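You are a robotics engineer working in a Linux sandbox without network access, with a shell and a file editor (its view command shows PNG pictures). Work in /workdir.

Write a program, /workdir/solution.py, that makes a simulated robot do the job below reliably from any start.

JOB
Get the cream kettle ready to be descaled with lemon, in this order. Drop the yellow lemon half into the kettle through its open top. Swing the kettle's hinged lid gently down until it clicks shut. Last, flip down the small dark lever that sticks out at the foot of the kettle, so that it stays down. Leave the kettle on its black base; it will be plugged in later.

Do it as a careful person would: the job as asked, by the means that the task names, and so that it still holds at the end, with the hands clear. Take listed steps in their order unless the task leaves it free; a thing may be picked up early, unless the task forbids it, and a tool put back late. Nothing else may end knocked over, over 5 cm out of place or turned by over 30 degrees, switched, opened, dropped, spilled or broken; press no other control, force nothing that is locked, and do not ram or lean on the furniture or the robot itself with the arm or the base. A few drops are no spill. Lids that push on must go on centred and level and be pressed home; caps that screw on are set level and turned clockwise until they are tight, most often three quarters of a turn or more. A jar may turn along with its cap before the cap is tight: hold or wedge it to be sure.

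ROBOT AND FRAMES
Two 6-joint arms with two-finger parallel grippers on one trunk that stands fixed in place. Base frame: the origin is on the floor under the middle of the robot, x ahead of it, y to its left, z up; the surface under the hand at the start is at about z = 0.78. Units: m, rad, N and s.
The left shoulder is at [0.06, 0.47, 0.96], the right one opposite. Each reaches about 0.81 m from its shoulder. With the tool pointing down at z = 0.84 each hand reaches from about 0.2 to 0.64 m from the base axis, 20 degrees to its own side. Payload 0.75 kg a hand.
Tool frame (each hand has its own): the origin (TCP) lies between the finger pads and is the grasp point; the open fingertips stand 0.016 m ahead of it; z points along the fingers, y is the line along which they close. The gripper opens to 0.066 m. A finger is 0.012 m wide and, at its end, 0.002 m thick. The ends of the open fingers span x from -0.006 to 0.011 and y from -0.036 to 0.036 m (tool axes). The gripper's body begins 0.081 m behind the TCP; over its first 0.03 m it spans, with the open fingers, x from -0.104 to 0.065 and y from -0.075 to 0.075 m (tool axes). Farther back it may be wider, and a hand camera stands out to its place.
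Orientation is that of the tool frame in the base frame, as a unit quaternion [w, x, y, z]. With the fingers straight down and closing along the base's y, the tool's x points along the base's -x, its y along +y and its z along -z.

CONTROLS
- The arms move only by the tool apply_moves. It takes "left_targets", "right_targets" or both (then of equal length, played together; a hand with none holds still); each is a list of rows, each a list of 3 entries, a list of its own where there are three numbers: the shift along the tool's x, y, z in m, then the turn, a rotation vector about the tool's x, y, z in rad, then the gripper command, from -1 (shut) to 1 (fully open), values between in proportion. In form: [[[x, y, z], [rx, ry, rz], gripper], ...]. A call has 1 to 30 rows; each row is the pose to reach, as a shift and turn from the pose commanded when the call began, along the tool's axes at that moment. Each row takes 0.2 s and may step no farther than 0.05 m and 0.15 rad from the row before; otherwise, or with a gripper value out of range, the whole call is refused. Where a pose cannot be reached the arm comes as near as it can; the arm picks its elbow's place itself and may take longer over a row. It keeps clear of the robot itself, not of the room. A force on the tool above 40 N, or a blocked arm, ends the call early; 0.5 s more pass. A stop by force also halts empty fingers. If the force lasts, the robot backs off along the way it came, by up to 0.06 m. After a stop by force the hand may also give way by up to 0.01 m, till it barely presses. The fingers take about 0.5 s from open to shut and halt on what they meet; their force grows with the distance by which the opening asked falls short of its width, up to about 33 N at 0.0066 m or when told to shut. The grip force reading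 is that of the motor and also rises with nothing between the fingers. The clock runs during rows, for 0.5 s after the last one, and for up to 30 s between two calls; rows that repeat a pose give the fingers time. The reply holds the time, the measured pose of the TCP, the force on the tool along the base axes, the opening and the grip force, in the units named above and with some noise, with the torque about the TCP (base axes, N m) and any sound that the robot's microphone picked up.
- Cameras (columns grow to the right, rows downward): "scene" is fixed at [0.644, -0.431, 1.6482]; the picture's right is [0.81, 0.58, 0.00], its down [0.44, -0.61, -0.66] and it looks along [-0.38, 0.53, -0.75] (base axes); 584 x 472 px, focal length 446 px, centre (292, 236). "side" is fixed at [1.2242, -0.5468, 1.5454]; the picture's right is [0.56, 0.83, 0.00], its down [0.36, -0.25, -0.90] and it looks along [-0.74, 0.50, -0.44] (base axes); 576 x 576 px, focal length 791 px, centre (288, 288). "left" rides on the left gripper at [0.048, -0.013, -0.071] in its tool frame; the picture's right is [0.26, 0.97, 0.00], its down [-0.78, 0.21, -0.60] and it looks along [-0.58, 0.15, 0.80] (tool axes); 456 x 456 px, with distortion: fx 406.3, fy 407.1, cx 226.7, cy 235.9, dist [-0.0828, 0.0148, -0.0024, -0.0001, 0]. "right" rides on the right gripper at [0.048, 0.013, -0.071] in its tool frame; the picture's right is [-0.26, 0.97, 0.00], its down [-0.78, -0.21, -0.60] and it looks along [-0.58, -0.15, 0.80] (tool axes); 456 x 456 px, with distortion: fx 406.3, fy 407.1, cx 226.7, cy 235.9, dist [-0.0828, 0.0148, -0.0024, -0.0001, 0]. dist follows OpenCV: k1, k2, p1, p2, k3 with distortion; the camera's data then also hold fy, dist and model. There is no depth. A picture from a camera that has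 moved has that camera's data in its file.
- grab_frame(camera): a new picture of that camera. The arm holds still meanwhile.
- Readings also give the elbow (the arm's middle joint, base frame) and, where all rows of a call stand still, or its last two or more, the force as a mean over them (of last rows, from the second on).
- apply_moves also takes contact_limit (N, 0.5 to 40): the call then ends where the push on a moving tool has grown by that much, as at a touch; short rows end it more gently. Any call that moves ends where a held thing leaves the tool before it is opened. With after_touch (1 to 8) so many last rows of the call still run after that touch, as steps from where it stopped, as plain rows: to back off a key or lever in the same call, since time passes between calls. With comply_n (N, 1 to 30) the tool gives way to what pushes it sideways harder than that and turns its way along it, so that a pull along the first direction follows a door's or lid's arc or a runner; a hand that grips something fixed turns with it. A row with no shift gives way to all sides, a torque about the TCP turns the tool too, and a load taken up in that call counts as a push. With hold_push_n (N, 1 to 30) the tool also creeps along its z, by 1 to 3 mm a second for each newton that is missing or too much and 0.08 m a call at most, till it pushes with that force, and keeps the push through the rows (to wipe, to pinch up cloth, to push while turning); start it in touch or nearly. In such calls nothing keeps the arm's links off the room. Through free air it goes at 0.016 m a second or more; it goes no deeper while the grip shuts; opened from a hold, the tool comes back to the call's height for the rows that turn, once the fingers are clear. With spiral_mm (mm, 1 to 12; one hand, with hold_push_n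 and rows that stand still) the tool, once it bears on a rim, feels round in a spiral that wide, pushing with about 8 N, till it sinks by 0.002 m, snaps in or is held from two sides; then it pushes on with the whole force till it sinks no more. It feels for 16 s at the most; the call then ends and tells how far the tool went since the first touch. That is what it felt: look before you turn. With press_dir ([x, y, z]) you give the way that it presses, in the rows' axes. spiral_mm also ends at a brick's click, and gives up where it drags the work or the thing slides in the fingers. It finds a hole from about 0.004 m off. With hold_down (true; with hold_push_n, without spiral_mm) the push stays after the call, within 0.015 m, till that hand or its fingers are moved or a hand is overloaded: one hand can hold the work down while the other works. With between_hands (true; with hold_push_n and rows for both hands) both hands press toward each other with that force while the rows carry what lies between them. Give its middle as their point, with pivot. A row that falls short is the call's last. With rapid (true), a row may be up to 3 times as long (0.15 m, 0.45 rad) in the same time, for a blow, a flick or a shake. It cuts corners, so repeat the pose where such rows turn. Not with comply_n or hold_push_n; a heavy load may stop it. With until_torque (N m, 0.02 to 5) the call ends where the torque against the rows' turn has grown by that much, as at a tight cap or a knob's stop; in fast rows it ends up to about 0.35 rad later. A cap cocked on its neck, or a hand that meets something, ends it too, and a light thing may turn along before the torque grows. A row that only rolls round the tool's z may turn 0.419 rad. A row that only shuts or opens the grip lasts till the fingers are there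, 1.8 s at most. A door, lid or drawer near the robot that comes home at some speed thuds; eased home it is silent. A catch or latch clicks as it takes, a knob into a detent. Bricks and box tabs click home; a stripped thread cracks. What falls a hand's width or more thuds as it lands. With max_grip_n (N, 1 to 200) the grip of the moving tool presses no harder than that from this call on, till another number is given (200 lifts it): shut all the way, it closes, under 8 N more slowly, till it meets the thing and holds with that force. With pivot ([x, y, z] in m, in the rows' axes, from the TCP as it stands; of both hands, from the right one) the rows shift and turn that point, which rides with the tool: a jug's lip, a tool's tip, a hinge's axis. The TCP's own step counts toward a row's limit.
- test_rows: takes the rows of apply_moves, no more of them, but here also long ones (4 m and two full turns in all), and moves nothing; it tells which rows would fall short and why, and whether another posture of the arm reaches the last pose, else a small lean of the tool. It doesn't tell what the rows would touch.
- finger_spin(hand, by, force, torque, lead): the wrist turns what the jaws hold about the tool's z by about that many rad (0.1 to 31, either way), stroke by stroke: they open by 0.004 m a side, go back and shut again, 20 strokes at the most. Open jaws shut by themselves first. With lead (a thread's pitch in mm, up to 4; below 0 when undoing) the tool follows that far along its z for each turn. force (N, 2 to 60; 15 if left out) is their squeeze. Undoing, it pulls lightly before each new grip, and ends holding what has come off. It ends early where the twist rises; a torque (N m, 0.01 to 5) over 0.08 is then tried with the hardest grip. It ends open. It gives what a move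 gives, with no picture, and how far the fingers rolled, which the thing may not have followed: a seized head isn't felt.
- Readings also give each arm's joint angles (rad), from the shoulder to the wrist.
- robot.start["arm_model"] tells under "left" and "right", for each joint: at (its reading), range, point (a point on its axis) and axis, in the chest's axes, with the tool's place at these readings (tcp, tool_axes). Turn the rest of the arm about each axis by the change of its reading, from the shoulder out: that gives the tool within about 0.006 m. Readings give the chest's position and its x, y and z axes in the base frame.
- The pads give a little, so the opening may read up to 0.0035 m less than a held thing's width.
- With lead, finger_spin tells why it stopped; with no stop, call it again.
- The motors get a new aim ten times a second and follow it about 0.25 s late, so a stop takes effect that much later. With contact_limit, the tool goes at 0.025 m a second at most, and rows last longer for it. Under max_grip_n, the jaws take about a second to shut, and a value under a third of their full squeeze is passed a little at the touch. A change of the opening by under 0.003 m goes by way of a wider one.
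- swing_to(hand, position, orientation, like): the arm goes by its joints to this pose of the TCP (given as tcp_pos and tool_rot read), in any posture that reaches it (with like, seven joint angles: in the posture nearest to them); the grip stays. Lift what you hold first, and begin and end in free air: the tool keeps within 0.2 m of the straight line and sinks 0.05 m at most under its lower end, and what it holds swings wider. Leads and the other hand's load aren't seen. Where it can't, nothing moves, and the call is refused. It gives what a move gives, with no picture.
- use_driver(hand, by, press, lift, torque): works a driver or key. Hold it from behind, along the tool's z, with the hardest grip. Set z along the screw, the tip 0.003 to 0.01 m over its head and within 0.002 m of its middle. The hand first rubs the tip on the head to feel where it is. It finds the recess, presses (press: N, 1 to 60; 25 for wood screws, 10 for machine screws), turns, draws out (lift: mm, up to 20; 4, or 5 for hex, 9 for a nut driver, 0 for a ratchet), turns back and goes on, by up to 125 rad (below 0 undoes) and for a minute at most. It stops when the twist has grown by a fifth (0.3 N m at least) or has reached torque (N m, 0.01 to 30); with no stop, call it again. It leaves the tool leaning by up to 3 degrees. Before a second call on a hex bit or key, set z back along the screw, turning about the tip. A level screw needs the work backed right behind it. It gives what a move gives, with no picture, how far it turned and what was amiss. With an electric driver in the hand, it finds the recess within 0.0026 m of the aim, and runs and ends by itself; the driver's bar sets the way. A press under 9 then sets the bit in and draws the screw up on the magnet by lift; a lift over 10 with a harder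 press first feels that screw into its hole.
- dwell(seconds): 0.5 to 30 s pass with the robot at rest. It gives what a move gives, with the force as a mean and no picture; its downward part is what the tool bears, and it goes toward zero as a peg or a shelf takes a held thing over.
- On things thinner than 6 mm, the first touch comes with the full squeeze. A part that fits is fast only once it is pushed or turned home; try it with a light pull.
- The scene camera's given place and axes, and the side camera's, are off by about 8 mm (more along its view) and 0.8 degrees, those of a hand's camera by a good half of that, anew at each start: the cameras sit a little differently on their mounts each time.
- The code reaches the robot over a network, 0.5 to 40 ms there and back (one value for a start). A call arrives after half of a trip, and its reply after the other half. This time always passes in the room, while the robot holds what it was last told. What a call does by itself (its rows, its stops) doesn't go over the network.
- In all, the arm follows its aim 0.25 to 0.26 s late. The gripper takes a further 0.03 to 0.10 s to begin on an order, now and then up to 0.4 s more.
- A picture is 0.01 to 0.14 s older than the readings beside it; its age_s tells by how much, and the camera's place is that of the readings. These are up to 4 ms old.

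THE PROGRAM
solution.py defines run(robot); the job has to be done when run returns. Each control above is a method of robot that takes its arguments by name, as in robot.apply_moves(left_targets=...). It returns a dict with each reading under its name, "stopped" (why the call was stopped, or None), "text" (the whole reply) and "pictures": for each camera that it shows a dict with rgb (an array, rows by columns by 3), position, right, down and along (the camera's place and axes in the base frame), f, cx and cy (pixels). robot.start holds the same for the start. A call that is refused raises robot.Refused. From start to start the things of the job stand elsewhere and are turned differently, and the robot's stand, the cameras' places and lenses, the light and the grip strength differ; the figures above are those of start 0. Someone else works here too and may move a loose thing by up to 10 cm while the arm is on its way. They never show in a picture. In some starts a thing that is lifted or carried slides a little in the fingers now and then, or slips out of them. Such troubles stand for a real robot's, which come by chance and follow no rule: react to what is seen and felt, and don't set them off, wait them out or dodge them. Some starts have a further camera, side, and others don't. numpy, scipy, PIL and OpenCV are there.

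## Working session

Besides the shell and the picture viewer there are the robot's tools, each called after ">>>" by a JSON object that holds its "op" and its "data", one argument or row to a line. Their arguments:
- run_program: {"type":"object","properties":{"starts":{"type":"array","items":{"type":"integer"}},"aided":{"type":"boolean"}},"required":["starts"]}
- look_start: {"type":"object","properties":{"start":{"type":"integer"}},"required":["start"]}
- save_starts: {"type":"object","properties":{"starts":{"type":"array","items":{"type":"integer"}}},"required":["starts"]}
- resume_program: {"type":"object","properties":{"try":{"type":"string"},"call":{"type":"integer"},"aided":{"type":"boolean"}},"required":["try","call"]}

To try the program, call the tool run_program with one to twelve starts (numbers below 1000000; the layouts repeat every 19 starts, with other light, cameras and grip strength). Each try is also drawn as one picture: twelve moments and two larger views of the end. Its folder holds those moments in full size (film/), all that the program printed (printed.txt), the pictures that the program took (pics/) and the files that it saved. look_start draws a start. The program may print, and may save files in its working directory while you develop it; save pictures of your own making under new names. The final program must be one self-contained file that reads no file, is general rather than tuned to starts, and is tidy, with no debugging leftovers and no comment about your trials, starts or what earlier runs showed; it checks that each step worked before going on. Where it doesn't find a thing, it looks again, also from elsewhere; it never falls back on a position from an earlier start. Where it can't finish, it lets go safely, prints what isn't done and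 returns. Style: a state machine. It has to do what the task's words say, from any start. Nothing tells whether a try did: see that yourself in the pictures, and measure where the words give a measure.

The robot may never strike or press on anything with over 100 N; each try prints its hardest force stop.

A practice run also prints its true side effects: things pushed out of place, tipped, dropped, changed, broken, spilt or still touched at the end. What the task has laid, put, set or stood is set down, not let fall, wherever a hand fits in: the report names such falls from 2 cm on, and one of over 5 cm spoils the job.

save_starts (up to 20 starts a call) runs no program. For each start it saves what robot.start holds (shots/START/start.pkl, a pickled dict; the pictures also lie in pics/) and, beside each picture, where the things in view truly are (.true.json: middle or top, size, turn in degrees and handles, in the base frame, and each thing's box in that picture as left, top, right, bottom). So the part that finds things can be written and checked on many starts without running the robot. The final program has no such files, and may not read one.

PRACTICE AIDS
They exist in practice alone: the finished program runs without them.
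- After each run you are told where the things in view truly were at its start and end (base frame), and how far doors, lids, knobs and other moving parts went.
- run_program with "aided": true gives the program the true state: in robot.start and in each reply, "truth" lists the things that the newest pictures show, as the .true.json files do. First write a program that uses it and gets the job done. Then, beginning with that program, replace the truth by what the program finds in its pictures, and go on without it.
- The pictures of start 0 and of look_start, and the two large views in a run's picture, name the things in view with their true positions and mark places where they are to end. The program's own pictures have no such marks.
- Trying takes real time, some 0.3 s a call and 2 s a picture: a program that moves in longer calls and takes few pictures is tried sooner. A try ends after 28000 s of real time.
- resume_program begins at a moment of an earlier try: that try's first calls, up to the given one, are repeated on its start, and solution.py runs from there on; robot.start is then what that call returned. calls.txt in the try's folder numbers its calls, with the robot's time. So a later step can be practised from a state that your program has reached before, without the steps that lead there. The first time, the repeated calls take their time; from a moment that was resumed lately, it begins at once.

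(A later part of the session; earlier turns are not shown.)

>>> {"op": "run_program", "data": {
  "starts": [304,305,306,307,308,309,310,311,312,313,314,315]
}}

```text
start 304: the program ran to its end; ended at 172 s after 104 calls; force stops 0; side effects: none; picture: runs/020_start304/film.png
truly, at the start (base frame, m): lemon half middle [0.487, 0.147, 0.797], turned 91.0 degrees; kettle middle [0.47, -0.131, 0.894], turned -90.0 degrees; kettle lid middle [0.471, -0.153, 1.052], turned to 81.8 degrees (shut 0.0, open 82.0); kettle switch middle [0.373, -0.156, 0.818], turned to 0.0 degrees (shut 0.0, open 14.0); kettle base cord middle [0.451, -0.301, 0.789]; kettle base middle [0.47, -0.1, 0.791], turned -90.0 degrees
truly, at the end (base frame, m): lemon half middle [0.468, -0.107, 0.827], turned 77.0 degrees; kettle middle [0.469, -0.131, 0.894], turned -92.0 degrees; kettle lid middle [0.47, -0.103, 0.995], turned to -0.0 degrees (shut 0.0, open 82.0); kettle switch middle [0.373, -0.151, 0.809], turned to 14.0 degrees (shut 0.0, open 14.0); kettle base plug middle [0.438, -0.43, 0.801], turned -90.0 degrees; kettle base cord middle [0.451, -0.301, 0.789]
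truly, parts that move: kettle lid turns from 0 (shut) to 82 (open) degrees: 81.8 at the start, -0 to 82 on the way, -0 at the end; kettle switch turns from 0 (shut) to 14 (open) degrees: 0 at the start, 0 to 14 on the way, 14 at the end; right table drawer slides from 0 (shut) to 320 (open) mm: 0 at the start, 0 to 0 on the way, 0 at the end

start 305: the program ran to its end; ended at 163 s after 101 calls; force stops 0; side effects: none; picture: runs/020_start305/film.png
truly, at the start (base frame, m): lemon half middle [0.459, 0.249, 0.797], turned -152.0 degrees; kettle middle [0.47, -0.081, 0.894], turned -90.0 degrees; kettle lid middle [0.471, -0.103, 1.052], turned to 81.8 degrees (shut 0.0, open 82.0); kettle switch middle [0.373, -0.106, 0.818], turned to 0.0 degrees (shut 0.0, open 14.0)
truly, at the end (base frame, m): lemon half middle [0.492, -0.092, 0.827], turned -179.0 degrees; kettle middle [0.469, -0.079, 0.894], turned -91.0 degrees; kettle lid middle [0.47, -0.051, 0.995], turned to -0.0 degrees (shut 0.0, open 82.0); kettle switch middle [0.373, -0.101, 0.809], turned to 14.0 degrees (shut 0.0, open 14.0); kettle base plug middle [0.438, -0.38, 0.801], turned -90.0 degrees; kettle base cord middle [0.451, -0.251, 0.789]
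truly, parts that move: kettle lid turns from 0 (shut) to 82 (open) degrees: 81.8 at the start, -0 to 82 on the way, -0 at the end; kettle switch turns from 0 (shut) to 14 (open) degrees: 0 at the start, 0 to 14 on the way, 14 at the end; right table drawer slides from 0 (shut) to 320 (open) mm: 0 at the start, 0 to 0 on the way, 0 at the end

start 306: the program ran to its end; ended at 170 s after 102 calls; force stops 0; side effects: none; picture: runs/020_start306/film.png
truly, at the start (base frame, m): lemon half middle [0.466, 0.121, 0.797], turned 78.0 degrees; kettle middle [0.52, -0.081, 0.894], turned -90.0 degrees; kettle lid middle [0.521, -0.103, 1.052], turned to 81.8 degrees (shut 0.0, open 82.0); kettle switch middle [0.423, -0.106, 0.818], turned to 0.0 degrees (shut 0.0, open 14.0)
truly, at the end (base frame, m): lemon half middle [0.538, -0.093, 0.827], turned 75.0 degrees; kettle middle [0.52, -0.08, 0.894], turned -91.0 degrees; kettle lid middle [0.521, -0.052, 0.995], turned to -0.0 degrees (shut 0.0, open 82.0); kettle switch middle [0.424, -0.102, 0.809], turned to 14.0 degrees (shut 0.0, open 14.0); kettle base plug middle [0.488, -0.38, 0.801], turned -90.0 degrees; kettle base cord middle [0.501, -0.251, 0.789]
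truly, parts that move: kettle lid turns from 0 (shut) to 82 (open) degrees: 81.8 at the start, -0 to 81.9 on the way, -0 at the end; kettle switch turns from 0 (shut) to 14 (open) degrees: 0 at the start, 0 to 14 on the way, 14 at the end; right table drawer slides from 0 (shut) to 320 (open) mm: 0 at the start, 0 to 0 on the way, 0 at the end

start 307: the program ran to its end; ended at 156 s after 97 calls; force stops 0; side effects: none; picture: runs/020_start307/film.png
truly, at the start (base frame, m): lemon half middle [0.416, 0.099, 0.797], turned 156.0 degrees; kettle middle [0.47, -0.081, 0.894], turned -90.0 degrees; kettle lid middle [0.471, -0.103, 1.052], turned to 81.8 degrees (shut 0.0, open 82.0); kettle switch middle [0.373, -0.106, 0.818], turned to 0.0 degrees (shut 0.0, open 14.0); kettle base cord middle [0.451, -0.251, 0.789]; kettle base plug middle [0.438, -0.38, 0.801], turned -90.0 degrees; kettle base middle [0.47, -0.05, 0.791], turned -90.0 degrees
truly, at the end (base frame, m): lemon half middle [0.477, -0.071, 0.827], turned 159.0 degrees; kettle middle [0.466, -0.078, 0.894], turned -91.0 degrees; kettle lid middle [0.467, -0.05, 0.995], turned to -0.0 degrees (shut 0.0, open 82.0); kettle switch middle [0.37, -0.099, 0.809], turned to 14.0 degrees (shut 0.0, open 14.0); kettle base plug middle [0.438, -0.38, 0.801], turned -90.0 degrees; kettle base cord middle [0.451, -0.251, 0.789]
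truly, parts that move: kettle lid turns from 0 (shut) to 82 (open) degrees: 81.8 at the start, 0 to 82 on the way, -0 at the end; kettle switch turns from 0 (shut) to 14 (open) degrees: 0 at the start, 0 to 14 on the way, 14 at the end; right table drawer slides from 0 (shut) to 320 (open) mm: 0 at the start, 0 to 0 on the way, 0 at the end

start 308: the program ran to its end; ended at 225 s after 138 calls; force stops 0; side effects: none; picture: runs/020_start308/film.png
truly, at the start (base frame, m): lemon half middle [0.501, 0.202, 0.797], turned -87.0 degrees; kettle middle [0.52, -0.081, 0.894], turned -90.0 degrees; kettle lid middle [0.521, -0.103, 1.052], turned to 81.8 degrees (shut 0.0, open 82.0); kettle switch middle [0.423, -0.106, 0.818], turned to 0.0 degrees (shut 0.0, open 14.0); kettle base cord middle [0.501, -0.251, 0.789]
truly, at the end (base frame, m): lemon half middle [0.545, -0.087, 0.827], turned -94.0 degrees; kettle middle [0.519, -0.079, 0.894], turned -92.0 degrees; kettle lid middle [0.52, -0.051, 0.995], turned to -0.0 degrees (shut 0.0, open 82.0); kettle switch middle [0.423, -0.099, 0.809], turned to 14.0 degrees (shut 0.0, open 14.0); kettle base plug middle [0.488, -0.38, 0.801], turned -90.0 degrees; kettle base cord middle [0.501, -0.251, 0.788]
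truly, parts that move: kettle lid turns from 0 (shut) to 82 (open) degrees: 81.8 at the start, -0 to 81.8 on the way, -0 at the end; kettle switch turns from 0 (shut) to 14 (open) degrees: 0 at the start, 0 to 14 on the way, 14 at the end; right table drawer slides from 0 (shut) to 320 (open) mm: 0 at the start, 0 to 0 on the way, 0 at the end

start 309: the program ran to its end; ended at 161 s after 103 calls; force stops 0; side effects: none; picture: runs/020_start309/film.png
truly, at the start (base frame, m): lemon half middle [0.494, 0.145, 0.797], turned -164.0 degrees; kettle middle [0.52, -0.031, 0.894], turned -90.0 degrees; kettle lid middle [0.521, -0.053, 1.052], turned to 81.8 degrees (shut 0.0, open 82.0); kettle switch middle [0.423, -0.056, 0.818], turned to 0.0 degrees (shut 0.0, open 14.0)
truly, at the end (base frame, m): lemon half middle [0.536, -0.012, 0.827], turned -162.0 degrees; kettle middle [0.519, -0.03, 0.894], turned -91.0 degrees; kettle lid middle [0.52, -0.002, 0.995], turned to -0.0 degrees (shut 0.0, open 82.0); kettle switch middle [0.423, -0.052, 0.809], turned to 14.0 degrees (shut 0.0, open 14.0); kettle base plug middle [0.488, -0.33, 0.801], turned -90.0 degrees
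truly, parts that move: kettle lid turns from 0 (shut) to 82 (open) degrees: 81.8 at the start, -0 to 81.8 on the way, -0 at the end; kettle switch turns from 0 (shut) to 14 (open) degrees: 0 at the start, 0 to 14 on the way, 14 at the end; right table drawer slides from 0 (shut) to 320 (open) mm: 0 at the start, 0 to 0 on the way, 0 at the end

start 310: the program ran to its end; ended at 166 s after 102 calls; force stops 0; side effects: none; picture: runs/020_start310/film.png
truly, at the start (base frame, m): lemon half middle [0.397, 0.236, 0.797], turned -108.0 degrees; kettle middle [0.42, -0.081, 0.894], turned -90.0 degrees; kettle lid middle [0.421, -0.103, 1.052], turned to 81.8 degrees (shut 0.0, open 82.0); kettle switch middle [0.323, -0.106, 0.818], turned to 0.0 degrees (shut 0.0, open 14.0); kettle base cord middle [0.401, -0.251, 0.789]; kettle base middle [0.42, -0.05, 0.791], turned -90.0 degrees; kettle base plug middle [0.388, -0.38, 0.801], turned -90.0 degrees
truly, at the end (base frame, m): lemon half middle [0.421, -0.062, 0.827], turned -133.0 degrees; kettle middle [0.417, -0.079, 0.894], turned -90.0 degrees; kettle lid middle [0.418, -0.051, 0.995], turned to -0.0 degrees (shut 0.0, open 82.0); kettle switch middle [0.321, -0.101, 0.809], turned to 14.0 degrees (shut 0.0, open 14.0); kettle base plug middle [0.388, -0.38, 0.801], turned -90.0 degrees; kettle base cord middle [0.401, -0.251, 0.789]
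truly, parts that move: kettle lid turns from 0 (shut) to 82 (open) degrees: 81.8 at the start, -0 to 81.9 on the way, -0 at the end; kettle switch turns from 0 (shut) to 14 (open) degrees: 0 at the start, 0 to 14 on the way, 14 at the end; right table drawer slides from 0 (shut) to 320 (open) mm: 0 at the start, 0 to 0 on the way, 0 at the end

start 311: the program ran to its end; ended at 162 s after 100 calls; force stops 0; side effects: none; picture: runs/020_start311/film.png
truly, at the start (base frame, m): lemon half middle [0.526, 0.193, 0.797], turned -11.0 degrees; kettle middle [0.52, -0.081, 0.894], turned -90.0 degrees; kettle lid middle [0.521, -0.103, 1.052], turned to 81.8 degrees (shut 0.0, open 82.0); kettle switch middle [0.423, -0.106, 0.818], turned to 0.0 degrees (shut 0.0, open 14.0); kettle base cord middle [0.501, -0.251, 0.789]
truly, at the end (base frame, m): lemon half middle [0.542, -0.092, 0.827], turned -25.0 degrees; kettle middle [0.52, -0.081, 0.894], turned -90.0 degrees; kettle lid middle [0.52, -0.053, 0.995], turned to -0.0 degrees (shut 0.0, open 82.0); kettle switch middle [0.424, -0.105, 0.809], turned to 14.0 degrees (shut 0.0, open 14.0); kettle base plug middle [0.488, -0.38, 0.801], turned -90.0 degrees; kettle base cord middle [0.501, -0.251, 0.789]
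truly, parts that move: kettle lid turns from 0 (shut) to 82 (open) degrees: 81.8 at the start, -0 to 82 on the way, -0 at the end; kettle switch turns from 0 (shut) to 14 (open) degrees: 0 at the start, 0 to 14 on the way, 14 at the end; right table drawer slides from 0 (shut) to 320 (open) mm: 0 at the start, 0 to 0 on the way, 0 at the end

start 312: the program ran to its end; ended at 159 s after 97 calls; force stops 0; side effects: none; picture: runs/020_start312/film.png
truly, at the start (base frame, m): lemon half middle [0.437, 0.156, 0.797], turned 130.0 degrees; kettle middle [0.52, -0.131, 0.894], turned -90.0 degrees; kettle lid middle [0.521, -0.153, 1.052], turned to 81.8 degrees (shut 0.0, open 82.0); kettle switch middle [0.423, -0.156, 0.818], turned to 0.0 degrees (shut 0.0, open 14.0)
truly, at the end (base frame, m): lemon half middle [0.554, -0.13, 0.827], turned 137.0 degrees; kettle middle [0.52, -0.131, 0.894], turned -91.0 degrees; kettle lid middle [0.521, -0.103, 0.995], turned to -0.0 degrees (shut 0.0, open 82.0); kettle switch middle [0.424, -0.153, 0.809], turned to 14.0 degrees (shut 0.0, open 14.0); kettle base plug middle [0.488, -0.43, 0.801], turned -90.0 degrees; kettle base cord middle [0.501, -0.301, 0.789]
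truly, parts that move: kettle lid turns from 0 (shut) to 82 (open) degrees: 81.8 at the start, -0 to 82 on the way, -0 at the end; kettle switch turns from 0 (shut) to 14 (open) degrees: 0 at the start, 0 to 14 on the way, 14 at the end

start 313: the program ran to its end; ended at 157 s after 97 calls; force stops 0; side effects: none; picture: runs/020_start313/film.png
truly, at the start (base frame, m): lemon half middle [0.451, 0.089, 0.797], turned 53.0 degrees; kettle middle [0.47, -0.081, 0.894], turned -90.0 degrees; kettle lid middle [0.471, -0.103, 1.052], turned to 81.8 degrees (shut 0.0, open 82.0); kettle switch middle [0.373, -0.106, 0.818], turned to 0.0 degrees (shut 0.0, open 14.0); kettle base cord middle [0.451, -0.251, 0.789]; kettle base plug middle [0.438, -0.38, 0.801], turned -90.0 degrees; kettle base middle [0.47, -0.05, 0.791], turned -90.0 degrees
truly, at the end (base frame, m): lemon half middle [0.487, -0.072, 0.827], turned 98.0 degrees; kettle middle [0.469, -0.081, 0.894], turned -91.0 degrees; kettle lid middle [0.47, -0.053, 0.995], turned to -0.0 degrees (shut 0.0, open 82.0); kettle switch middle [0.373, -0.102, 0.809], turned to 14.0 degrees (shut 0.0, open 14.0); kettle base plug middle [0.438, -0.38, 0.801], turned -90.0 degrees; kettle base cord middle [0.451, -0.251, 0.789]
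truly, parts that move: kettle lid turns from 0 (shut) to 82 (open) degrees: 81.8 at the start, -0 to 82 on the way, -0 at the end; kettle switch turns from 0 (shut) to 14 (open) degrees: 0 at the start, 0 to 14 on the way, 14 at the end

start 314: the program ran to its end; ended at 162 s after 101 calls; force stops 0; side effects: none; picture: runs/020_start314/film.png
truly, at the start (base frame, m): lemon half middle [0.469, 0.21, 0.797], turned -79.0 degrees; kettle middle [0.52, -0.032, 0.894], turned -90.0 degrees; kettle lid middle [0.521, -0.053, 1.052], turned to 81.8 degrees (shut 0.0, open 82.0); kettle switch middle [0.423, -0.056, 0.818], turned to 0.0 degrees (shut 0.0, open 14.0)
truly, at the end (base frame, m): lemon half middle [0.534, -0.038, 0.827], turned -94.0 degrees; kettle middle [0.514, -0.03, 0.894], turned -94.0 degrees; kettle lid middle [0.516, -0.002, 0.995], turned to -0.0 degrees (shut 0.0, open 82.0); kettle switch middle [0.417, -0.046, 0.809], turned to 14.0 degrees (shut 0.0, open 14.0); kettle base plug middle [0.488, -0.33, 0.801], turned -90.0 degrees
truly, parts that move: kettle lid turns from 0 (shut) to 82 (open) degrees: 81.8 at the start, -0 to 82 on the way, -0 at the end; kettle switch turns from 0 (shut) to 14 (open) degrees: 0 at the start, 0 to 14 on the way, 14 at the end; right table drawer slides from 0 (shut) to 320 (open) mm: 0 at the start, 0 to 0 on the way, 0 at the end

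start 315: the program ran to its end; ended at 158 s after 99 calls; force stops 0; side effects: none; picture: runs/020_start315/film.png
truly, at the start (base frame, m): lemon half middle [0.407, 0.1, 0.797], turned 135.0 degrees; kettle middle [0.47, -0.081, 0.894], turned -90.0 degrees; kettle lid middle [0.471, -0.103, 1.052], turned to 81.8 degrees (shut 0.0, open 82.0); kettle switch middle [0.373, -0.106, 0.818], turned to 0.0 degrees (shut 0.0, open 14.0); kettle base cord middle [0.451, -0.251, 0.789]; kettle base plug middle [0.438, -0.38, 0.801], turned -90.0 degrees
truly, at the end (base frame, m): lemon half middle [0.489, -0.089, 0.827], turned 126.0 degrees; kettle middle [0.466, -0.078, 0.894], turned -91.0 degrees; kettle lid middle [0.467, -0.05, 0.995], turned to -0.0 degrees (shut 0.0, open 82.0); kettle switch middle [0.37, -0.1, 0.809], turned to 14.0 degrees (shut 0.0, open 14.0); kettle base plug middle [0.438, -0.38, 0.801], turned -90.0 degrees; kettle base cord middle [0.451, -0.251, 0.788]
truly, parts that move: kettle lid turns from 0 (shut) to 82 (open) degrees: 81.8 at the start, -0 to 82 on the way, -0 at the end; kettle switch turns from 0 (shut) to 14 (open) degrees: 0 at the start, 0 to 14 on the way, 14 at the end; right table drawer slides from 0 (shut) to 320 (open) mm: 0 at the start, 0 to 0 on the way, 0 at the end
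```

```bash
cd /workdir && wc -c runs/020_*/printed.txt; head -5 runs/020_start308/calls.txt | cut -c1-300; sed -n '55,120p' runs/020_start308/calls.txt | cut -c1-170; ls runs/020_start308 runs/020_start308/film
```

```text
0 runs/020_start304/printed.txt
0 runs/020_start305/printed.txt
0 runs/020_start306/printed.txt
0 runs/020_start307/printed.txt
0 runs/020_start308/printed.txt
0 runs/020_start309/printed.txt
0 runs/020_start310/printed.txt
0 runs/020_start311/printed.txt
0 runs/020_start312/printed.txt
0 runs/020_start313/printed.txt
0 runs/020_start314/printed.txt
0 runs/020_start315/printed.txt
0 total
1 0.2 s grab_frame
2 0.3 s grab_frame
3 13.7 s grab_frame
4 13.7 s grab_frame
5 16.2 s apply_moves
55 96.9 s grab_frame
56 100.3 s apply_moves
57 101.7 s apply_moves
58 103.0 s apply_moves
59 103.0 s grab_frame
60 106.2 s apply_moves
61 107.4 s apply_moves
62 108.3 s apply_moves
63 111.0 s apply_moves
64 112.4 s apply_moves
65 113.9 s apply_moves
66 115.2 s apply_moves
67 116.8 s apply_moves
68 116.8 s grab_frame
69 121.9 s apply_moves
70 121.9 s grab_frame
71 125.4 s apply_moves
72 126.8 s apply_moves
73 128.1 s apply_moves
74 128.1 s grab_frame
75 131.1 s apply_moves
76 132.2 s apply_moves
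77 133.1 s apply_moves
78 135.7 s apply_moves
79 137.0 s apply_moves
80 138.6 s apply_moves
81 139.9 s apply_moves
82 141.4 s apply_moves
83 141.5 s grab_frame
84 146.3 s apply_moves
85 146.3 s grab_frame
86 149.7 s apply_moves
87 151.0 s apply_moves
88 152.4 s apply_moves
89 152.4 s grab_frame
90 155.5 s apply_moves
91 156.7 s apply_moves
92 157.6 s apply_moves
93 158.5 s apply_moves
94 159.5 s apply_moves
95 160.4 s apply_moves
96 161.3 s apply_moves
97 164.1 s apply_moves
98 165.2 s apply_moves
99 166.4 s apply_moves
100 167.5 s apply_moves
101 168.6 s apply_moves
102 169.8 s apply_moves
103 170.9 s apply_moves
104 172.1 s apply_moves
105 173.3 s apply_moves
106 174.4 s apply_moves
107 175.6 s apply_moves
108 176.7 s apply_moves
109 177.8 s apply_moves
110 178.8 s apply_moves
111 179.7 s apply_moves
112 180.6 s apply_moves
113 181.6 s apply_moves
114 182.5 s apply_moves
115 183.4 s apply_moves
116 184.4 s apply_moves
117 185.7 s apply_moves
118 187.3 s apply_moves
119 188.6 s apply_moves
120 190.9 s apply_moves
runs/020_start308:
calls.txt
film
film.png
pics
printed.txt
solution.py

runs/020_start308/film:
00_0s.png
01_14s.png
02_35s.png
03_46s.png
04_72s.png
05_87s.png
06_111s.png
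07_131s.png
08_156s.png
09_173s.png
10_207s.png
11_225s.png
```

View /workdir/runs/020_start308/film.png

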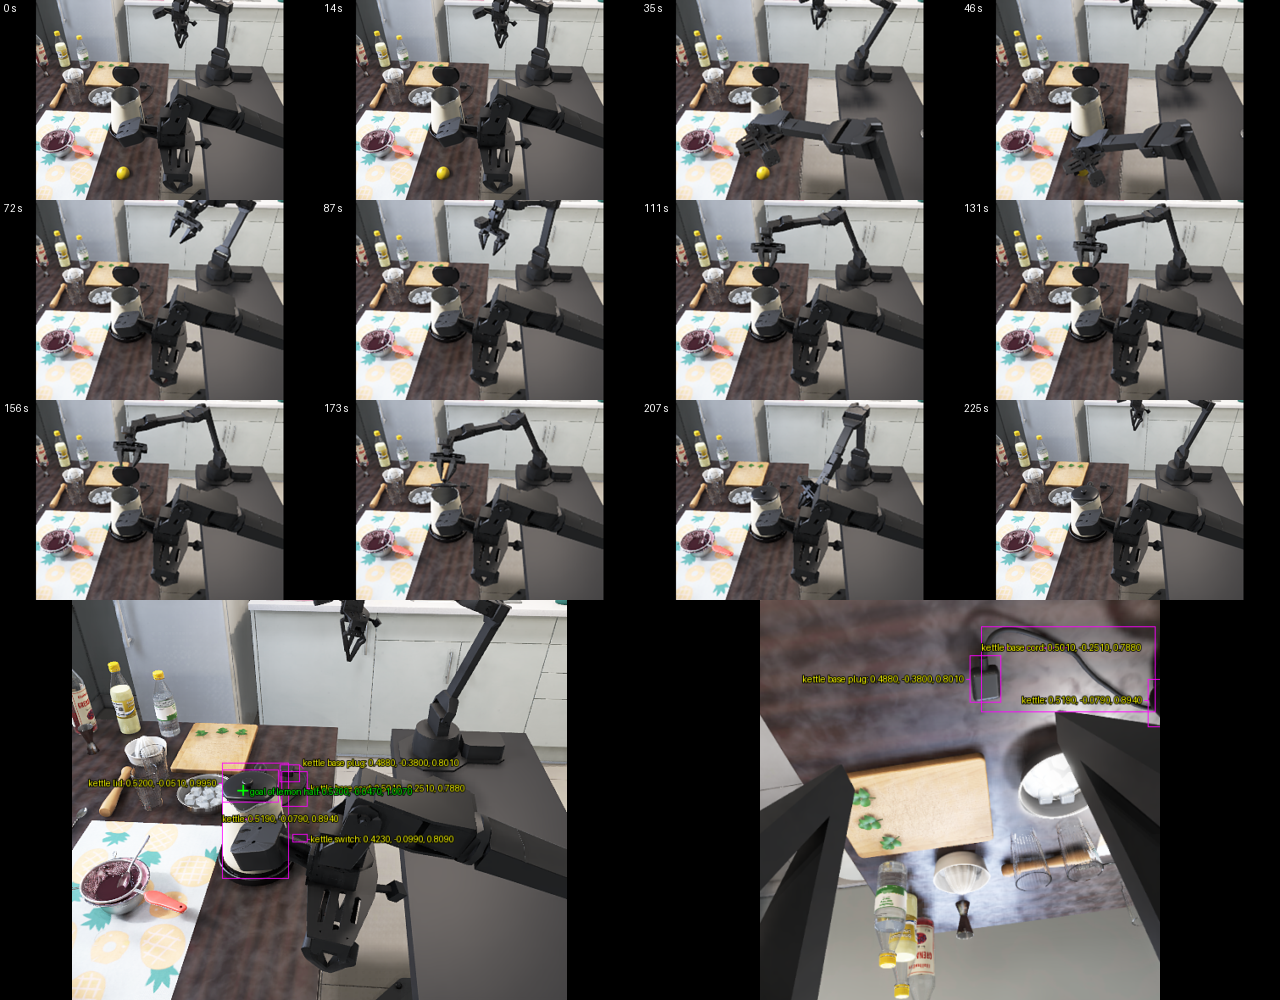

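```bash
cd /workdir && cat > dev/callstat.py <<'EOF'
import sys,itertools,os
for r in sys.argv[1:]:
    C=[l.split() for l in open(r+'/calls.txt')]
    runs=[len(list(g)) for k,g in itertools.groupby(C,key=lambda c:c[3]) if k=='apply_moves']
    print(r[5:],runs,repr(open(r+'/printed.txt').read()))
EOF
python dev/callstat.py runs/017_start22[2-4] runs/012_start204 runs/020_*; cat runs/012_start204/printed.txt runs/014_start216/printed.txt runs/014_start220/printed.txt
```

```text
017_start222 [2, 1, 1, 1, 1, 1, 1, 11, 2, 2, 1, 1, 1, 1, 1, 1, 4, 26, 1, 1, 10, 1] 'maxF 25.6 [LEMON] [LID] [LEVER]\n'
017_start223 [2, 1, 1, 1, 1, 1, 1, 11, 2, 2, 1, 1, 1, 1, 1, 1, 4, 27, 1, 1, 11, 1] 'maxF 25.4 [LEMON] [LID] [LEVER]\n'
017_start224 [2, 1, 1, 1, 1, 1, 1, 11, 2, 2, 1, 1, 1, 1, 1, 1, 4, 28, 1, 1, 11, 1] 'maxF 29.7 [LEMON] [LID] [LEVER]\n'
012_start204 [2, 1, 1, 1, 1, 1, 1, 11, 2, 2, 1, 1, 1, 1, 1, 1, 4, 13, 1, 1, 11, 1] 'SWING_LID: the right arm stopped: stopped in row 3 (right hand): the held thing left the tool; the commanded pose is now the measured one\nmaxF 25.4 [LEMON] check_lid grasp_knob swing_lid recover check_lid [LEVER]\n'
020_start304 [2, 1, 1, 1, 1, 1, 1, 2, 1, 1, 11, 2, 2, 1, 1, 1, 1, 1, 1, 4, 26, 1, 1, 10, 1] ''
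020_start305 [2, 1, 1, 1, 1, 1, 1, 11, 2, 2, 1, 1, 1, 1, 1, 1, 3, 30, 1, 1, 11, 1] ''
020_start306 [2, 1, 1, 1, 1, 1, 1, 11, 2, 2, 1, 1, 1, 1, 1, 1, 1, 1, 3, 27, 1, 1, 11, 1] ''
020_start307 [2, 1, 1, 1, 1, 1, 1, 11, 2, 2, 1, 1, 1, 1, 1, 1, 3, 26, 1, 1, 11, 1] ''
020_start308 [2, 1, 1, 1, 1, 1, 1, 11, 2, 2, 1, 1, 1, 1, 1, 1, 1, 1, 1, 3, 8, 1, 3, 8, 1, 3, 31, 1, 1, 11, 1] ''
020_start309 [2, 1, 1, 1, 1, 1, 1, 12, 2, 2, 1, 1, 1, 1, 1, 1, 4, 26, 1, 1, 15, 1] ''
020_start310 [2, 1, 1, 1, 1, 1, 1, 11, 2, 2, 1, 1, 1, 1, 1, 1, 1, 1, 3, 27, 1, 1, 11, 1] ''
020_start311 [2, 1, 1, 1, 1, 1, 1, 12, 2, 2, 1, 1, 1, 1, 1, 1, 3, 29, 1, 1, 10, 1] ''
020_start312 [2, 1, 1, 1, 1, 1, 1, 11, 2, 2, 1, 1, 1, 1, 1, 1, 3, 26, 1, 1, 11, 1] ''
020_start313 [2, 1, 1, 1, 1, 1, 1, 11, 2, 2, 1, 1, 1, 1, 1, 1, 3, 27, 1, 1, 10, 1] ''
020_start314 [2, 1, 1, 1, 1, 1, 1, 1, 11, 2, 2, 1, 1, 1, 1, 1, 1, 5, 26, 1, 1, 11, 1] ''
020_start315 [2, 1, 1, 1, 1, 1, 1, 11, 2, 2, 1, 1, 1, 1, 1, 1, 5, 27, 1, 1, 10, 1] ''
SWING_LID: the right arm stopped: stopped in row 3 (right hand): the held thing left the tool; the commanded pose is now the measured one
maxF 25.4 [LEMON] check_lid grasp_knob swing_lid recover check_lid [LEVER]
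SWING_LID: the right arm stopped: stopped in row 3 (right hand): the held thing left the tool; the commanded pose is now the measured one
maxF 23.0 find_kettle find_lemon reach_lemon grasp_lemon reach_lemon grasp_lemon carry_lemon drop_lemon check_lemon check_lid grasp_knob swing_lid recover check_lid [LEVER]
SWING_LID: the right arm stopped: stopped in row 3 (right hand): the held thing left the tool; the commanded pose is now the measured one
maxF 23.7 [LEMON] check_lid grasp_knob swing_lid recover check_lid [LEVER]
```

>>> {"op": "run_program", "data": {
  "starts": [316,317,318,319,320,321,322,5003,71234,480011,902177,33358]
}}

```text
start 316: the program ran to its end; ended at 199 s after 123 calls; force stops 0; side effects: none; picture: runs/021_start316/film.png
truly, at the start (base frame, m): lemon half middle [0.388, 0.199, 0.797], turned -44.0 degrees; kettle middle [0.47, -0.031, 0.894], turned -90.0 degrees; kettle lid middle [0.471, -0.053, 1.052], turned to 81.8 degrees (shut 0.0, open 82.0); kettle switch middle [0.373, -0.056, 0.818], turned to 0.0 degrees (shut 0.0, open 14.0); kettle base cord middle [0.451, -0.201, 0.789]
truly, at the end (base frame, m): lemon half middle [0.479, -0.008, 0.827], turned -12.0 degrees; kettle middle [0.47, -0.03, 0.894], turned -91.0 degrees; kettle lid middle [0.471, -0.002, 0.995], turned to -0.0 degrees (shut 0.0, open 82.0); kettle switch middle [0.374, -0.052, 0.809], turned to 14.0 degrees (shut 0.0, open 14.0); kettle base plug middle [0.438, -0.33, 0.801], turned -90.0 degrees
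truly, parts that move: kettle lid turns from 0 (shut) to 82 (open) degrees: 81.8 at the start, -0 to 81.8 on the way, -0 at the end; kettle switch turns from 0 (shut) to 14 (open) degrees: 0 at the start, 0 to 14 on the way, 14 at the end; right table drawer slides from 0 (shut) to 320 (open) mm: 0 at the start, 0 to 0 on the way, 0 at the end
CARRY_LEMON: the left arm stopped: stopped in row 9 (left hand): the held thing left the tool; the commanded pose is now the measured one
DROP_LEMON: the lemon has left the fingers

start 317: the program ran to its end; ended at 185 s after 116 calls; force stops 0; side effects: none; picture: runs/021_start317/film.png
truly, at the start (base frame, m): lemon half middle [0.455, 0.203, 0.797], turned 124.0 degrees; kettle middle [0.47, -0.081, 0.894], turned -90.0 degrees; kettle lid middle [0.471, -0.103, 1.052], turned to 81.8 degrees (shut 0.0, open 82.0); kettle switch middle [0.373, -0.106, 0.818], turned to 0.0 degrees (shut 0.0, open 14.0); ribbed glass middle [0.4, 0.82, 1.388], turned -90.0 degrees; kettle base cord middle [0.451, -0.251, 0.789]
truly, at the end (base frame, m): lemon half middle [0.47, -0.05, 0.827], turned 120.0 degrees; kettle middle [0.468, -0.08, 0.894], turned -91.0 degrees; kettle lid middle [0.469, -0.052, 0.995], turned to -0.0 degrees (shut 0.0, open 82.0); kettle switch middle [0.372, -0.102, 0.809], turned to 14.0 degrees (shut 0.0, open 14.0); kettle base plug middle [0.438, -0.38, 0.801], turned -90.0 degrees; kettle base cord middle [0.451, -0.251, 0.789]
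truly, parts that move: kettle lid turns from 0 (shut) to 82 (open) degrees: 81.8 at the start, -0 to 82 on the way, -0 at the end; kettle switch turns from 0 (shut) to 14 (open) degrees: 0 at the start, 0 to 14 on the way, 14 at the end; right table drawer slides from 0 (shut) to 320 (open) mm: 0 at the start, 0 to 0 on the way, 0 at the end

start 318: the program ran to its end; ended at 158 s after 96 calls; force stops 0; side effects: none; picture: runs/021_start318/film.png
truly, at the start (base frame, m): lemon half middle [0.397, 0.173, 0.797], turned -149.0 degrees; kettle middle [0.47, -0.082, 0.894], turned -90.0 degrees; kettle lid middle [0.471, -0.103, 1.052], turned to 81.8 degrees (shut 0.0, open 82.0); kettle switch middle [0.373, -0.106, 0.818], turned to 0.0 degrees (shut 0.0, open 14.0)
truly, at the end (base frame, m): lemon half middle [0.492, -0.059, 0.827], turned -91.0 degrees; kettle middle [0.466, -0.08, 0.894], turned -94.0 degrees; kettle lid middle [0.469, -0.052, 0.995], turned to -0.0 degrees (shut 0.0, open 82.0); kettle switch middle [0.369, -0.096, 0.809], turned to 14.0 degrees (shut 0.0, open 14.0); kettle base plug middle [0.438, -0.38, 0.801], turned -90.0 degrees; kettle base cord middle [0.451, -0.251, 0.789]
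truly, parts that move: kettle lid turns from 0 (shut) to 82 (open) degrees: 81.8 at the start, -0 to 81.8 on the way, -0 at the end; kettle switch turns from 0 (shut) to 14 (open) degrees: 0 at the start, 0 to 14 on the way, 14 at the end

start 319: the program ran to its end; ended at 165 s after 101 calls; force stops 0; side effects: none; picture: runs/021_start319/film.png
truly, at the start (base frame, m): lemon half middle [0.357, 0.13, 0.797], turned -33.0 degrees; kettle middle [0.42, -0.132, 0.894], turned -90.0 degrees; kettle lid middle [0.421, -0.153, 1.052], turned to 81.8 degrees (shut 0.0, open 82.0); kettle switch middle [0.323, -0.156, 0.818], turned to 0.0 degrees (shut 0.0, open 14.0); ribbed glass middle [0.35, 0.77, 1.388], turned -90.0 degrees; ribbed glass middle [0.45, 0.77, 1.388], turned -90.0 degrees; kettle base cord middle [0.401, -0.301, 0.789]; kettle base middle [0.42, -0.1, 0.791], turned -90.0 degrees; kettle base plug middle [0.388, -0.43, 0.801], turned -90.0 degrees; honey jar middle [0.57, 0.77, 1.378], turned 0.0 degrees
truly, at the end (base frame, m): lemon half middle [0.429, -0.138, 0.827], turned -39.0 degrees; kettle middle [0.413, -0.129, 0.894], turned -94.0 degrees; kettle lid middle [0.416, -0.101, 0.995], turned to -0.0 degrees (shut 0.0, open 82.0); kettle switch middle [0.316, -0.146, 0.809], turned to 14.0 degrees (shut 0.0, open 14.0); kettle base plug middle [0.388, -0.43, 0.801], turned -90.0 degrees; kettle base cord middle [0.401, -0.301, 0.789]; ribbed glass middle [0.35, 0.77, 1.388], turned -90.0 degrees; ribbed glass middle [0.45, 0.77, 1.388], turned -90.0 degrees; black grape middle [0.56, 0.441, 0.791], turned 67.0 degrees; black grape middle [0.565, 0.414, 0.79], turned -174.0 degrees; black grape middle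 [0.574, 0.39, 0.791], turned -83.0 degrees
truly, parts that move: kettle lid turns from 0 (shut) to 82 (open) degrees: 81.8 at the start, -0 to 82 on the way, -0 at the end; kettle switch turns from 0 (shut) to 14 (open) degrees: 0 at the start, 0 to 14 on the way, 14 at the end

start 320: the program ran to its end; ended at 172 s after 106 calls; force stops 0; side effects: none; picture: runs/021_start320/film.png
truly, at the start (base frame, m): lemon half middle [0.454, 0.151, 0.797], turned -174.0 degrees; kettle middle [0.42, -0.081, 0.894], turned -90.0 degrees; kettle lid middle [0.421, -0.103, 1.052], turned to 81.8 degrees (shut 0.0, open 82.0); kettle switch middle [0.323, -0.106, 0.818], turned to 0.0 degrees (shut 0.0, open 14.0); kettle base cord middle [0.401, -0.251, 0.789]; kettle base plug middle [0.388, -0.38, 0.801], turned -90.0 degrees; kettle base middle [0.42, -0.05, 0.791], turned -90.0 degrees; ribbed glass middle [0.45, 0.82, 1.388], turned -90.0 degrees
truly, at the end (base frame, m): lemon half middle [0.424, -0.065, 0.827], turned 179.0 degrees; kettle middle [0.419, -0.079, 0.894], turned -92.0 degrees; kettle lid middle [0.42, -0.051, 0.995], turned to -0.0 degrees (shut 0.0, open 82.0); kettle switch middle [0.322, -0.099, 0.809], turned to 14.0 degrees (shut 0.0, open 14.0); kettle base plug middle [0.388, -0.38, 0.801], turned -90.0 degrees; kettle base cord middle [0.401, -0.251, 0.789]
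truly, parts that move: kettle lid turns from 0 (shut) to 82 (open) degrees: 81.8 at the start, -0 to 81.8 on the way, -0 at the end; kettle switch turns from 0 (shut) to 14 (open) degrees: 0 at the start, 0 to 14 on the way, 14 at the end

start 321: the program ran to its end; ended at 157 s after 96 calls; force stops 0; side effects: none; picture: runs/021_start321/film.png
truly, at the start (base frame, m): lemon half middle [0.355, 0.241, 0.797], turned -49.0 degrees; kettle middle [0.42, -0.082, 0.894], turned -90.0 degrees; kettle lid middle [0.421, -0.103, 1.052], turned to 81.8 degrees (shut 0.0, open 82.0); kettle switch middle [0.323, -0.106, 0.818], turned to 0.0 degrees (shut 0.0, open 14.0); kettle base middle [0.42, -0.05, 0.791], turned -90.0 degrees; kettle base cord middle [0.401, -0.251, 0.789]
truly, at the end (base frame, m): lemon half middle [0.437, -0.074, 0.827], turned -38.0 degrees; kettle middle [0.419, -0.08, 0.894], turned -91.0 degrees; kettle lid middle [0.42, -0.052, 0.995], turned to -0.0 degrees (shut 0.0, open 82.0); kettle switch middle [0.323, -0.102, 0.809], turned to 14.0 degrees (shut 0.0, open 14.0); kettle base plug middle [0.388, -0.38, 0.801], turned -90.0 degrees; kettle base cord middle [0.401, -0.251, 0.788]
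truly, parts that move: kettle lid turns from 0 (shut) to 82 (open) degrees: 81.8 at the start, -0 to 81.8 on the way, -0 at the end; kettle switch turns from 0 (shut) to 14 (open) degrees: 0 at the start, 0 to 14 on the way, 14 at the end

start 322: the program ran to its end; ended at 159 s after 98 calls; force stops 0; side effects: none; picture: runs/021_start322/film.png
truly, at the start (base frame, m): lemon half middle [0.353, 0.095, 0.797], turned -163.0 degrees; kettle middle [0.42, -0.082, 0.894], turned -90.0 degrees; kettle lid middle [0.421, -0.103, 1.052], turned to 81.8 degrees (shut 0.0, open 82.0); kettle switch middle [0.323, -0.106, 0.818], turned to 0.0 degrees (shut 0.0, open 14.0); ribbed glass middle [0.35, 0.82, 1.388], turned -90.0 degrees; ribbed glass middle [0.45, 0.82, 1.388], turned -90.0 degrees; kettle base cord middle [0.401, -0.251, 0.789]; kettle base middle [0.42, -0.05, 0.791], turned -90.0 degrees
truly, at the end (base frame, m): lemon half middle [0.434, -0.073, 0.827], turned -157.0 degrees; kettle middle [0.421, -0.079, 0.894], turned -91.0 degrees; kettle lid middle [0.421, -0.051, 0.995], turned to -0.0 degrees (shut 0.0, open 82.0); kettle switch middle [0.325, -0.101, 0.809], turned to 14.0 degrees (shut 0.0, open 14.0); kettle base plug middle [0.388, -0.38, 0.801], turned -90.0 degrees; kettle base cord middle [0.401, -0.251, 0.789]; ribbed glass middle [0.35, 0.82, 1.388], turned -90.0 degrees; black grape middle [0.56, 0.491, 0.791], turned 67.0 degrees; black grape middle [0.565, 0.464, 0.79], turned -174.0 degrees
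truly, parts that move: kettle lid turns from 0 (shut) to 82 (open) degrees: 81.8 at the start, -0 to 82 on the way, -0 at the end; kettle switch turns from 0 (shut) to 14 (open) degrees: 0 at the start, 0 to 14 on the way, 14 at the end; right table drawer slides from 0 (shut) to 320 (open) mm: 0 at the start, 0 to 0 on the way, 0 at the end

start 5003: the program ran to its end; ended at 211 s after 130 calls; force stops 0; side effects: none; picture: runs/021_start5003/film.png
truly, at the start (base frame, m): lemon half middle [0.397, 0.236, 0.797], turned -108.0 degrees; kettle middle [0.42, -0.082, 0.894], turned -90.0 degrees; kettle lid middle [0.421, -0.103, 1.052], turned to 81.8 degrees (shut 0.0, open 82.0); kettle switch middle [0.323, -0.106, 0.818], turned to 0.0 degrees (shut 0.0, open 14.0); kettle base middle [0.42, -0.05, 0.791], turned -90.0 degrees; kettle base cord middle [0.401, -0.251, 0.789]
truly, at the end (base frame, m): lemon half middle [0.431, -0.076, 0.827], turned -123.0 degrees; kettle middle [0.419, -0.082, 0.894], turned -92.0 degrees; kettle lid middle [0.42, -0.054, 0.995], turned to -0.0 degrees (shut 0.0, open 82.0); kettle switch middle [0.323, -0.103, 0.809], turned to 14.0 degrees (shut 0.0, open 14.0); kettle base plug middle [0.388, -0.38, 0.801], turned -90.0 degrees; kettle base cord middle [0.401, -0.251, 0.789]; black grape middle [0.56, 0.491, 0.791], turned 67.0 degrees; black grape middle [0.565, 0.464, 0.79], turned -174.0 degrees
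truly, parts that move: kettle lid turns from 0 (shut) to 82 (open) degrees: 81.8 at the start, -0 to 82 on the way, -0 at the end; kettle switch turns from 0 (shut) to 14 (open) degrees: 0 at the start, 0 to 14 on the way, 14 at the end; right table drawer slides from 0 (shut) to 320 (open) mm: 0 at the start, 0 to 0 on the way, 0 at the end

start 71234: the program ran to its end; ended at 160 s after 97 calls; force stops 0; side effects: none; picture: runs/021_start71234/film.png
truly, at the start (base frame, m): lemon half middle [0.416, 0.099, 0.797], turned 156.0 degrees; kettle middle [0.47, -0.081, 0.894], turned -90.0 degrees; kettle lid middle [0.471, -0.103, 1.052], turned to 81.8 degrees (shut 0.0, open 82.0); kettle switch middle [0.373, -0.106, 0.818], turned to 0.0 degrees (shut 0.0, open 14.0); ribbed glass middle [0.4, 0.82, 1.388], turned -90.0 degrees; ribbed glass middle [0.5, 0.82, 1.388], turned -90.0 degrees
truly, at the end (base frame, m): lemon half middle [0.487, -0.091, 0.827], turned 115.0 degrees; kettle middle [0.468, -0.078, 0.894], turned -92.0 degrees; kettle lid middle [0.47, -0.05, 0.995], turned to -0.0 degrees (shut 0.0, open 82.0); kettle switch middle [0.372, -0.098, 0.809], turned to 14.0 degrees (shut 0.0, open 14.0); kettle base plug middle [0.438, -0.38, 0.801], turned -90.0 degrees; kettle base cord middle [0.451, -0.251, 0.789]
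truly, parts that move: kettle lid turns from 0 (shut) to 82 (open) degrees: 81.8 at the start, -0 to 81.8 on the way, -0 at the end; kettle switch turns from 0 (shut) to 14 (open) degrees: 0 at the start, 0 to 14 on the way, 14 at the end; left table drawer slides from 0 (shut) to 320 (open) mm: 0 at the start, 0 to 0 on the way, 0 at the end; right table drawer slides from 0 (shut) to 320 (open) mm: 0 at the start, 0 to 0 on the way, 0 at the end

start 480011: the program ran to its end; ended at 170 s after 106 calls; force stops 0; side effects: none; picture: runs/021_start480011/film.png
truly, at the start (base frame, m): lemon half middle [0.397, 0.173, 0.797], turned -149.0 degrees; kettle middle [0.47, -0.082, 0.894], turned -90.0 degrees; kettle lid middle [0.471, -0.103, 1.052], turned to 81.8 degrees (shut 0.0, open 82.0); kettle switch middle [0.373, -0.106, 0.818], turned to 0.0 degrees (shut 0.0, open 14.0)
truly, at the end (base frame, m): lemon half middle [0.49, -0.085, 0.827], turned -145.0 degrees; kettle middle [0.468, -0.08, 0.894], turned -92.0 degrees; kettle lid middle [0.469, -0.052, 0.995], turned to -0.0 degrees (shut 0.0, open 82.0); kettle switch middle [0.371, -0.099, 0.809], turned to 14.0 degrees (shut 0.0, open 14.0); kettle base plug middle [0.438, -0.38, 0.801], turned -90.0 degrees; kettle base cord middle [0.451, -0.251, 0.789]
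truly, parts that move: kettle lid turns from 0 (shut) to 82 (open) degrees: 81.8 at the start, -0 to 82 on the way, -0 at the end; kettle switch turns from 0 (shut) to 14 (open) degrees: 0 at the start, 0 to 14 on the way, 14 at the end; right table drawer slides from 0 (shut) to 320 (open) mm: 0 at the start, 0 to 0 on the way, 0 at the end

start 902177: the program ran to its end; ended at 164 s after 101 calls; force stops 0; side effects: none; picture: runs/021_start902177/film.png
truly, at the start (base frame, m): lemon half middle [0.487, 0.147, 0.797], turned 91.0 degrees; kettle middle [0.47, -0.131, 0.894], turned -90.0 degrees; kettle lid middle [0.471, -0.153, 1.052], turned to 81.8 degrees (shut 0.0, open 82.0); kettle switch middle [0.373, -0.156, 0.818], turned to 0.0 degrees (shut 0.0, open 14.0); kettle base cord middle [0.451, -0.301, 0.789]
truly, at the end (base frame, m): lemon half middle [0.488, -0.138, 0.827], turned 72.0 degrees; kettle middle [0.469, -0.129, 0.894], turned -91.0 degrees; kettle lid middle [0.47, -0.101, 0.995], turned to -0.0 degrees (shut 0.0, open 82.0); kettle switch middle [0.373, -0.151, 0.809], turned to 14.0 degrees (shut 0.0, open 14.0); kettle base plug middle [0.438, -0.43, 0.801], turned -90.0 degrees; kettle base cord middle [0.451, -0.301, 0.789]
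truly, parts that move: kettle lid turns from 0 (shut) to 82 (open) degrees: 81.8 at the start, -0 to 81.8 on the way, -0 at the end; kettle switch turns from 0 (shut) to 14 (open) degrees: 0 at the start, 0 to 14 on the way, 14 at the end; right table drawer slides from 0 (shut) to 320 (open) mm: 0 at the start, 0 to 0 on the way, 0 at the end

start 33358: the program ran to its end; ended at 162 s after 98 calls; force stops 0; side effects: none; picture: runs/021_start33358/film.png
truly, at the start (base frame, m): lemon half middle [0.455, 0.203, 0.797], turned 124.0 degrees; kettle middle [0.47, -0.081, 0.894], turned -90.0 degrees; kettle lid middle [0.471, -0.103, 1.052], turned to 81.8 degrees (shut 0.0, open 82.0); kettle switch middle [0.373, -0.106, 0.818], turned to 0.0 degrees (shut 0.0, open 14.0); kettle base cord middle [0.451, -0.251, 0.789]; kettle base middle [0.47, -0.05, 0.791], turned -90.0 degrees
truly, at the end (base frame, m): lemon half middle [0.489, -0.076, 0.827], turned 140.0 degrees; kettle middle [0.466, -0.077, 0.894], turned -91.0 degrees; kettle lid middle [0.468, -0.049, 0.995], turned to -0.0 degrees (shut 0.0, open 82.0); kettle switch middle [0.37, -0.099, 0.809], turned to 14.0 degrees (shut 0.0, open 14.0); kettle base plug middle [0.438, -0.38, 0.801], turned -90.0 degrees; kettle base cord middle [0.451, -0.251, 0.789]
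truly, parts that move: kettle lid turns from 0 (shut) to 82 (open) degrees: 81.8 at the start, -0 to 81.8 on the way, -0 at the end; kettle switch turns from 0 (shut) to 14 (open) degrees: 0 at the start, 0 to 14 on the way, 14 at the end; left table drawer slides from 0 (shut) to 320 (open) mm: 0 at the start, 0 to 0 on the way, 0 at the end; right table drawer slides from 0 (shut) to 320 (open) mm: 0 at the start, 0 to 0 on the way, 0 at the end
```

```bash
cd /workdir && python dev/callstat.py runs/021_*; sed -n '14,60p' runs/021_start316/calls.txt | tr '\n' ';'; ls runs/021_start316/pics | tr '\n' ' '
```

```text
021_start316 [2, 1, 1, 1, 1, 1, 1, 15, 1, 1, 1, 11, 2, 2, 1, 1, 1, 1, 1, 1, 1, 1, 3, 26, 1, 1, 10, 1] 'CARRY_LEMON: the left arm stopped: stopped in row 9 (left hand): the held thing left the tool; the commanded pose is now the measured one\nDROP_LEMON: the lemon has left the fingers\n'
021_start317 [2, 1, 1, 1, 1, 1, 1, 11, 2, 2, 1, 1, 1, 1, 1, 1, 4, 8, 1, 3, 28, 1, 1, 12, 1] ''
021_start318 [2, 1, 1, 1, 1, 1, 1, 11, 2, 2, 1, 1, 1, 1, 1, 1, 3, 26, 1, 1, 10, 1] ''
021_start319 [2, 1, 1, 1, 1, 1, 1, 11, 2, 2, 1, 1, 1, 1, 1, 1, 1, 1, 4, 26, 1, 1, 10, 1] ''
021_start320 [2, 1, 1, 1, 1, 1, 1, 11, 2, 2, 1, 1, 1, 1, 1, 1, 1, 1, 3, 31, 1, 1, 11, 1] ''
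021_start321 [2, 1, 1, 1, 1, 1, 1, 11, 2, 2, 1, 1, 1, 1, 1, 1, 3, 27, 1, 1, 9, 1] ''
021_start322 [2, 1, 1, 1, 1, 1, 1, 11, 2, 2, 1, 1, 1, 1, 1, 1, 3, 27, 1, 1, 11, 1] ''
021_start33358 [2, 1, 1, 1, 1, 1, 1, 11, 2, 2, 1, 1, 1, 1, 1, 1, 4, 26, 1, 1, 11, 1] ''
021_start480011 [2, 1, 1, 1, 1, 1, 1, 2, 1, 1, 11, 2, 2, 1, 1, 1, 1, 1, 1, 3, 27, 1, 1, 12, 1] ''
021_start5003 [2, 1, 1, 1, 1, 1, 1, 11, 2, 2, 1, 1, 1, 1, 1, 1, 3, 8, 1, 3, 8, 1, 3, 30, 1, 1, 10, 1] ''
021_start71234 [2, 1, 1, 1, 1, 1, 1, 11, 2, 2, 1, 1, 1, 1, 1, 1, 3, 27, 1, 1, 10, 1] ''
021_start902177 [2, 1, 1, 1, 1, 1, 1, 11, 2, 2, 1, 1, 1, 1, 1, 1, 4, 30, 1, 1, 10, 1] ''
14 31.0 s apply_moves;15 31.0 s grab_frame;16 36.1 s apply_moves;17 36.1 s grab_frame;18 37.9 s apply_moves;19 37.9 s grab_frame;20 39.1 s apply_moves;21 40.2 s apply_moves;22 41.5 s apply_moves;23 42.9 s apply_moves;24 43.8 s apply_moves;25 45.7 s apply_moves;26 47.5 s apply_moves;27 49.9 s apply_moves;28 52.1 s apply_moves;29 53.0 s apply_moves;30 55.3 s apply_moves;31 56.2 s apply_moves;32 57.8 s apply_moves;33 59.3 s apply_moves;34 60.4 s apply_moves;35 60.5 s grab_frame;36 60.5 s grab_frame;37 62.4 s apply_moves;38 62.4 s grab_frame;39 67.6 s apply_moves;40 67.6 s grab_frame;41 69.4 s apply_moves;42 69.5 s grab_frame;43 70.6 s apply_moves;44 71.8 s apply_moves;45 73.1 s apply_moves;46 74.4 s apply_moves;47 75.3 s apply_moves;48 77.3 s apply_moves;49 78.6 s apply_moves;50 82.0 s apply_moves;51 82.9 s apply_moves;52 85.2 s apply_moves;53 86.1 s apply_moves;54 86.2 s grab_frame;55 87.5 s apply_moves;56 88.9 s apply_moves;57 88.9 s grab_frame;58 96.9 s apply_moves;59 98.2 s apply_moves;60 98.2 s grab_frame;000_left.json 000_left.png 000_right.json 000_right.png 000_scene.json 000_scene.png 000_side.json 000_side.png 001_scene.json 001_scene.png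 002_side.json 002_side.png 003_scene.json 003_scene.png 004_side.json 004_side.png 008_left.json 008_left.png 010_left.json 010_left.png 012_left.json 012_left.png 014_left.json 014_left.png 017_left.json 017_left.png 020_left.json 020_left.png 022_left.json 022_left.png 042_scene.json 042_scene.png 043_side.json 043_side.png 045_left.json 045_left.png 048_left.json 048_left.png 050_left.json 050_left.png 065_left.json 065_left.png 068_left.json 068_left.png 072_right.json 072_right.png 074_right.json 074_right.png 076_right.json 076_right.png 079_right.json 079_right.png 081_right.json 081_right.png 084_right.json 084_right.png 086_right.json 086_right.png 089_right.json 089_right.png 091_right.json 091_right.png 096_right.json 096_right.png 127_right.json 127_right.png 130_right.json 130_right.png 132_right.json 132_right.png 145_right.json 145_right.png 
```

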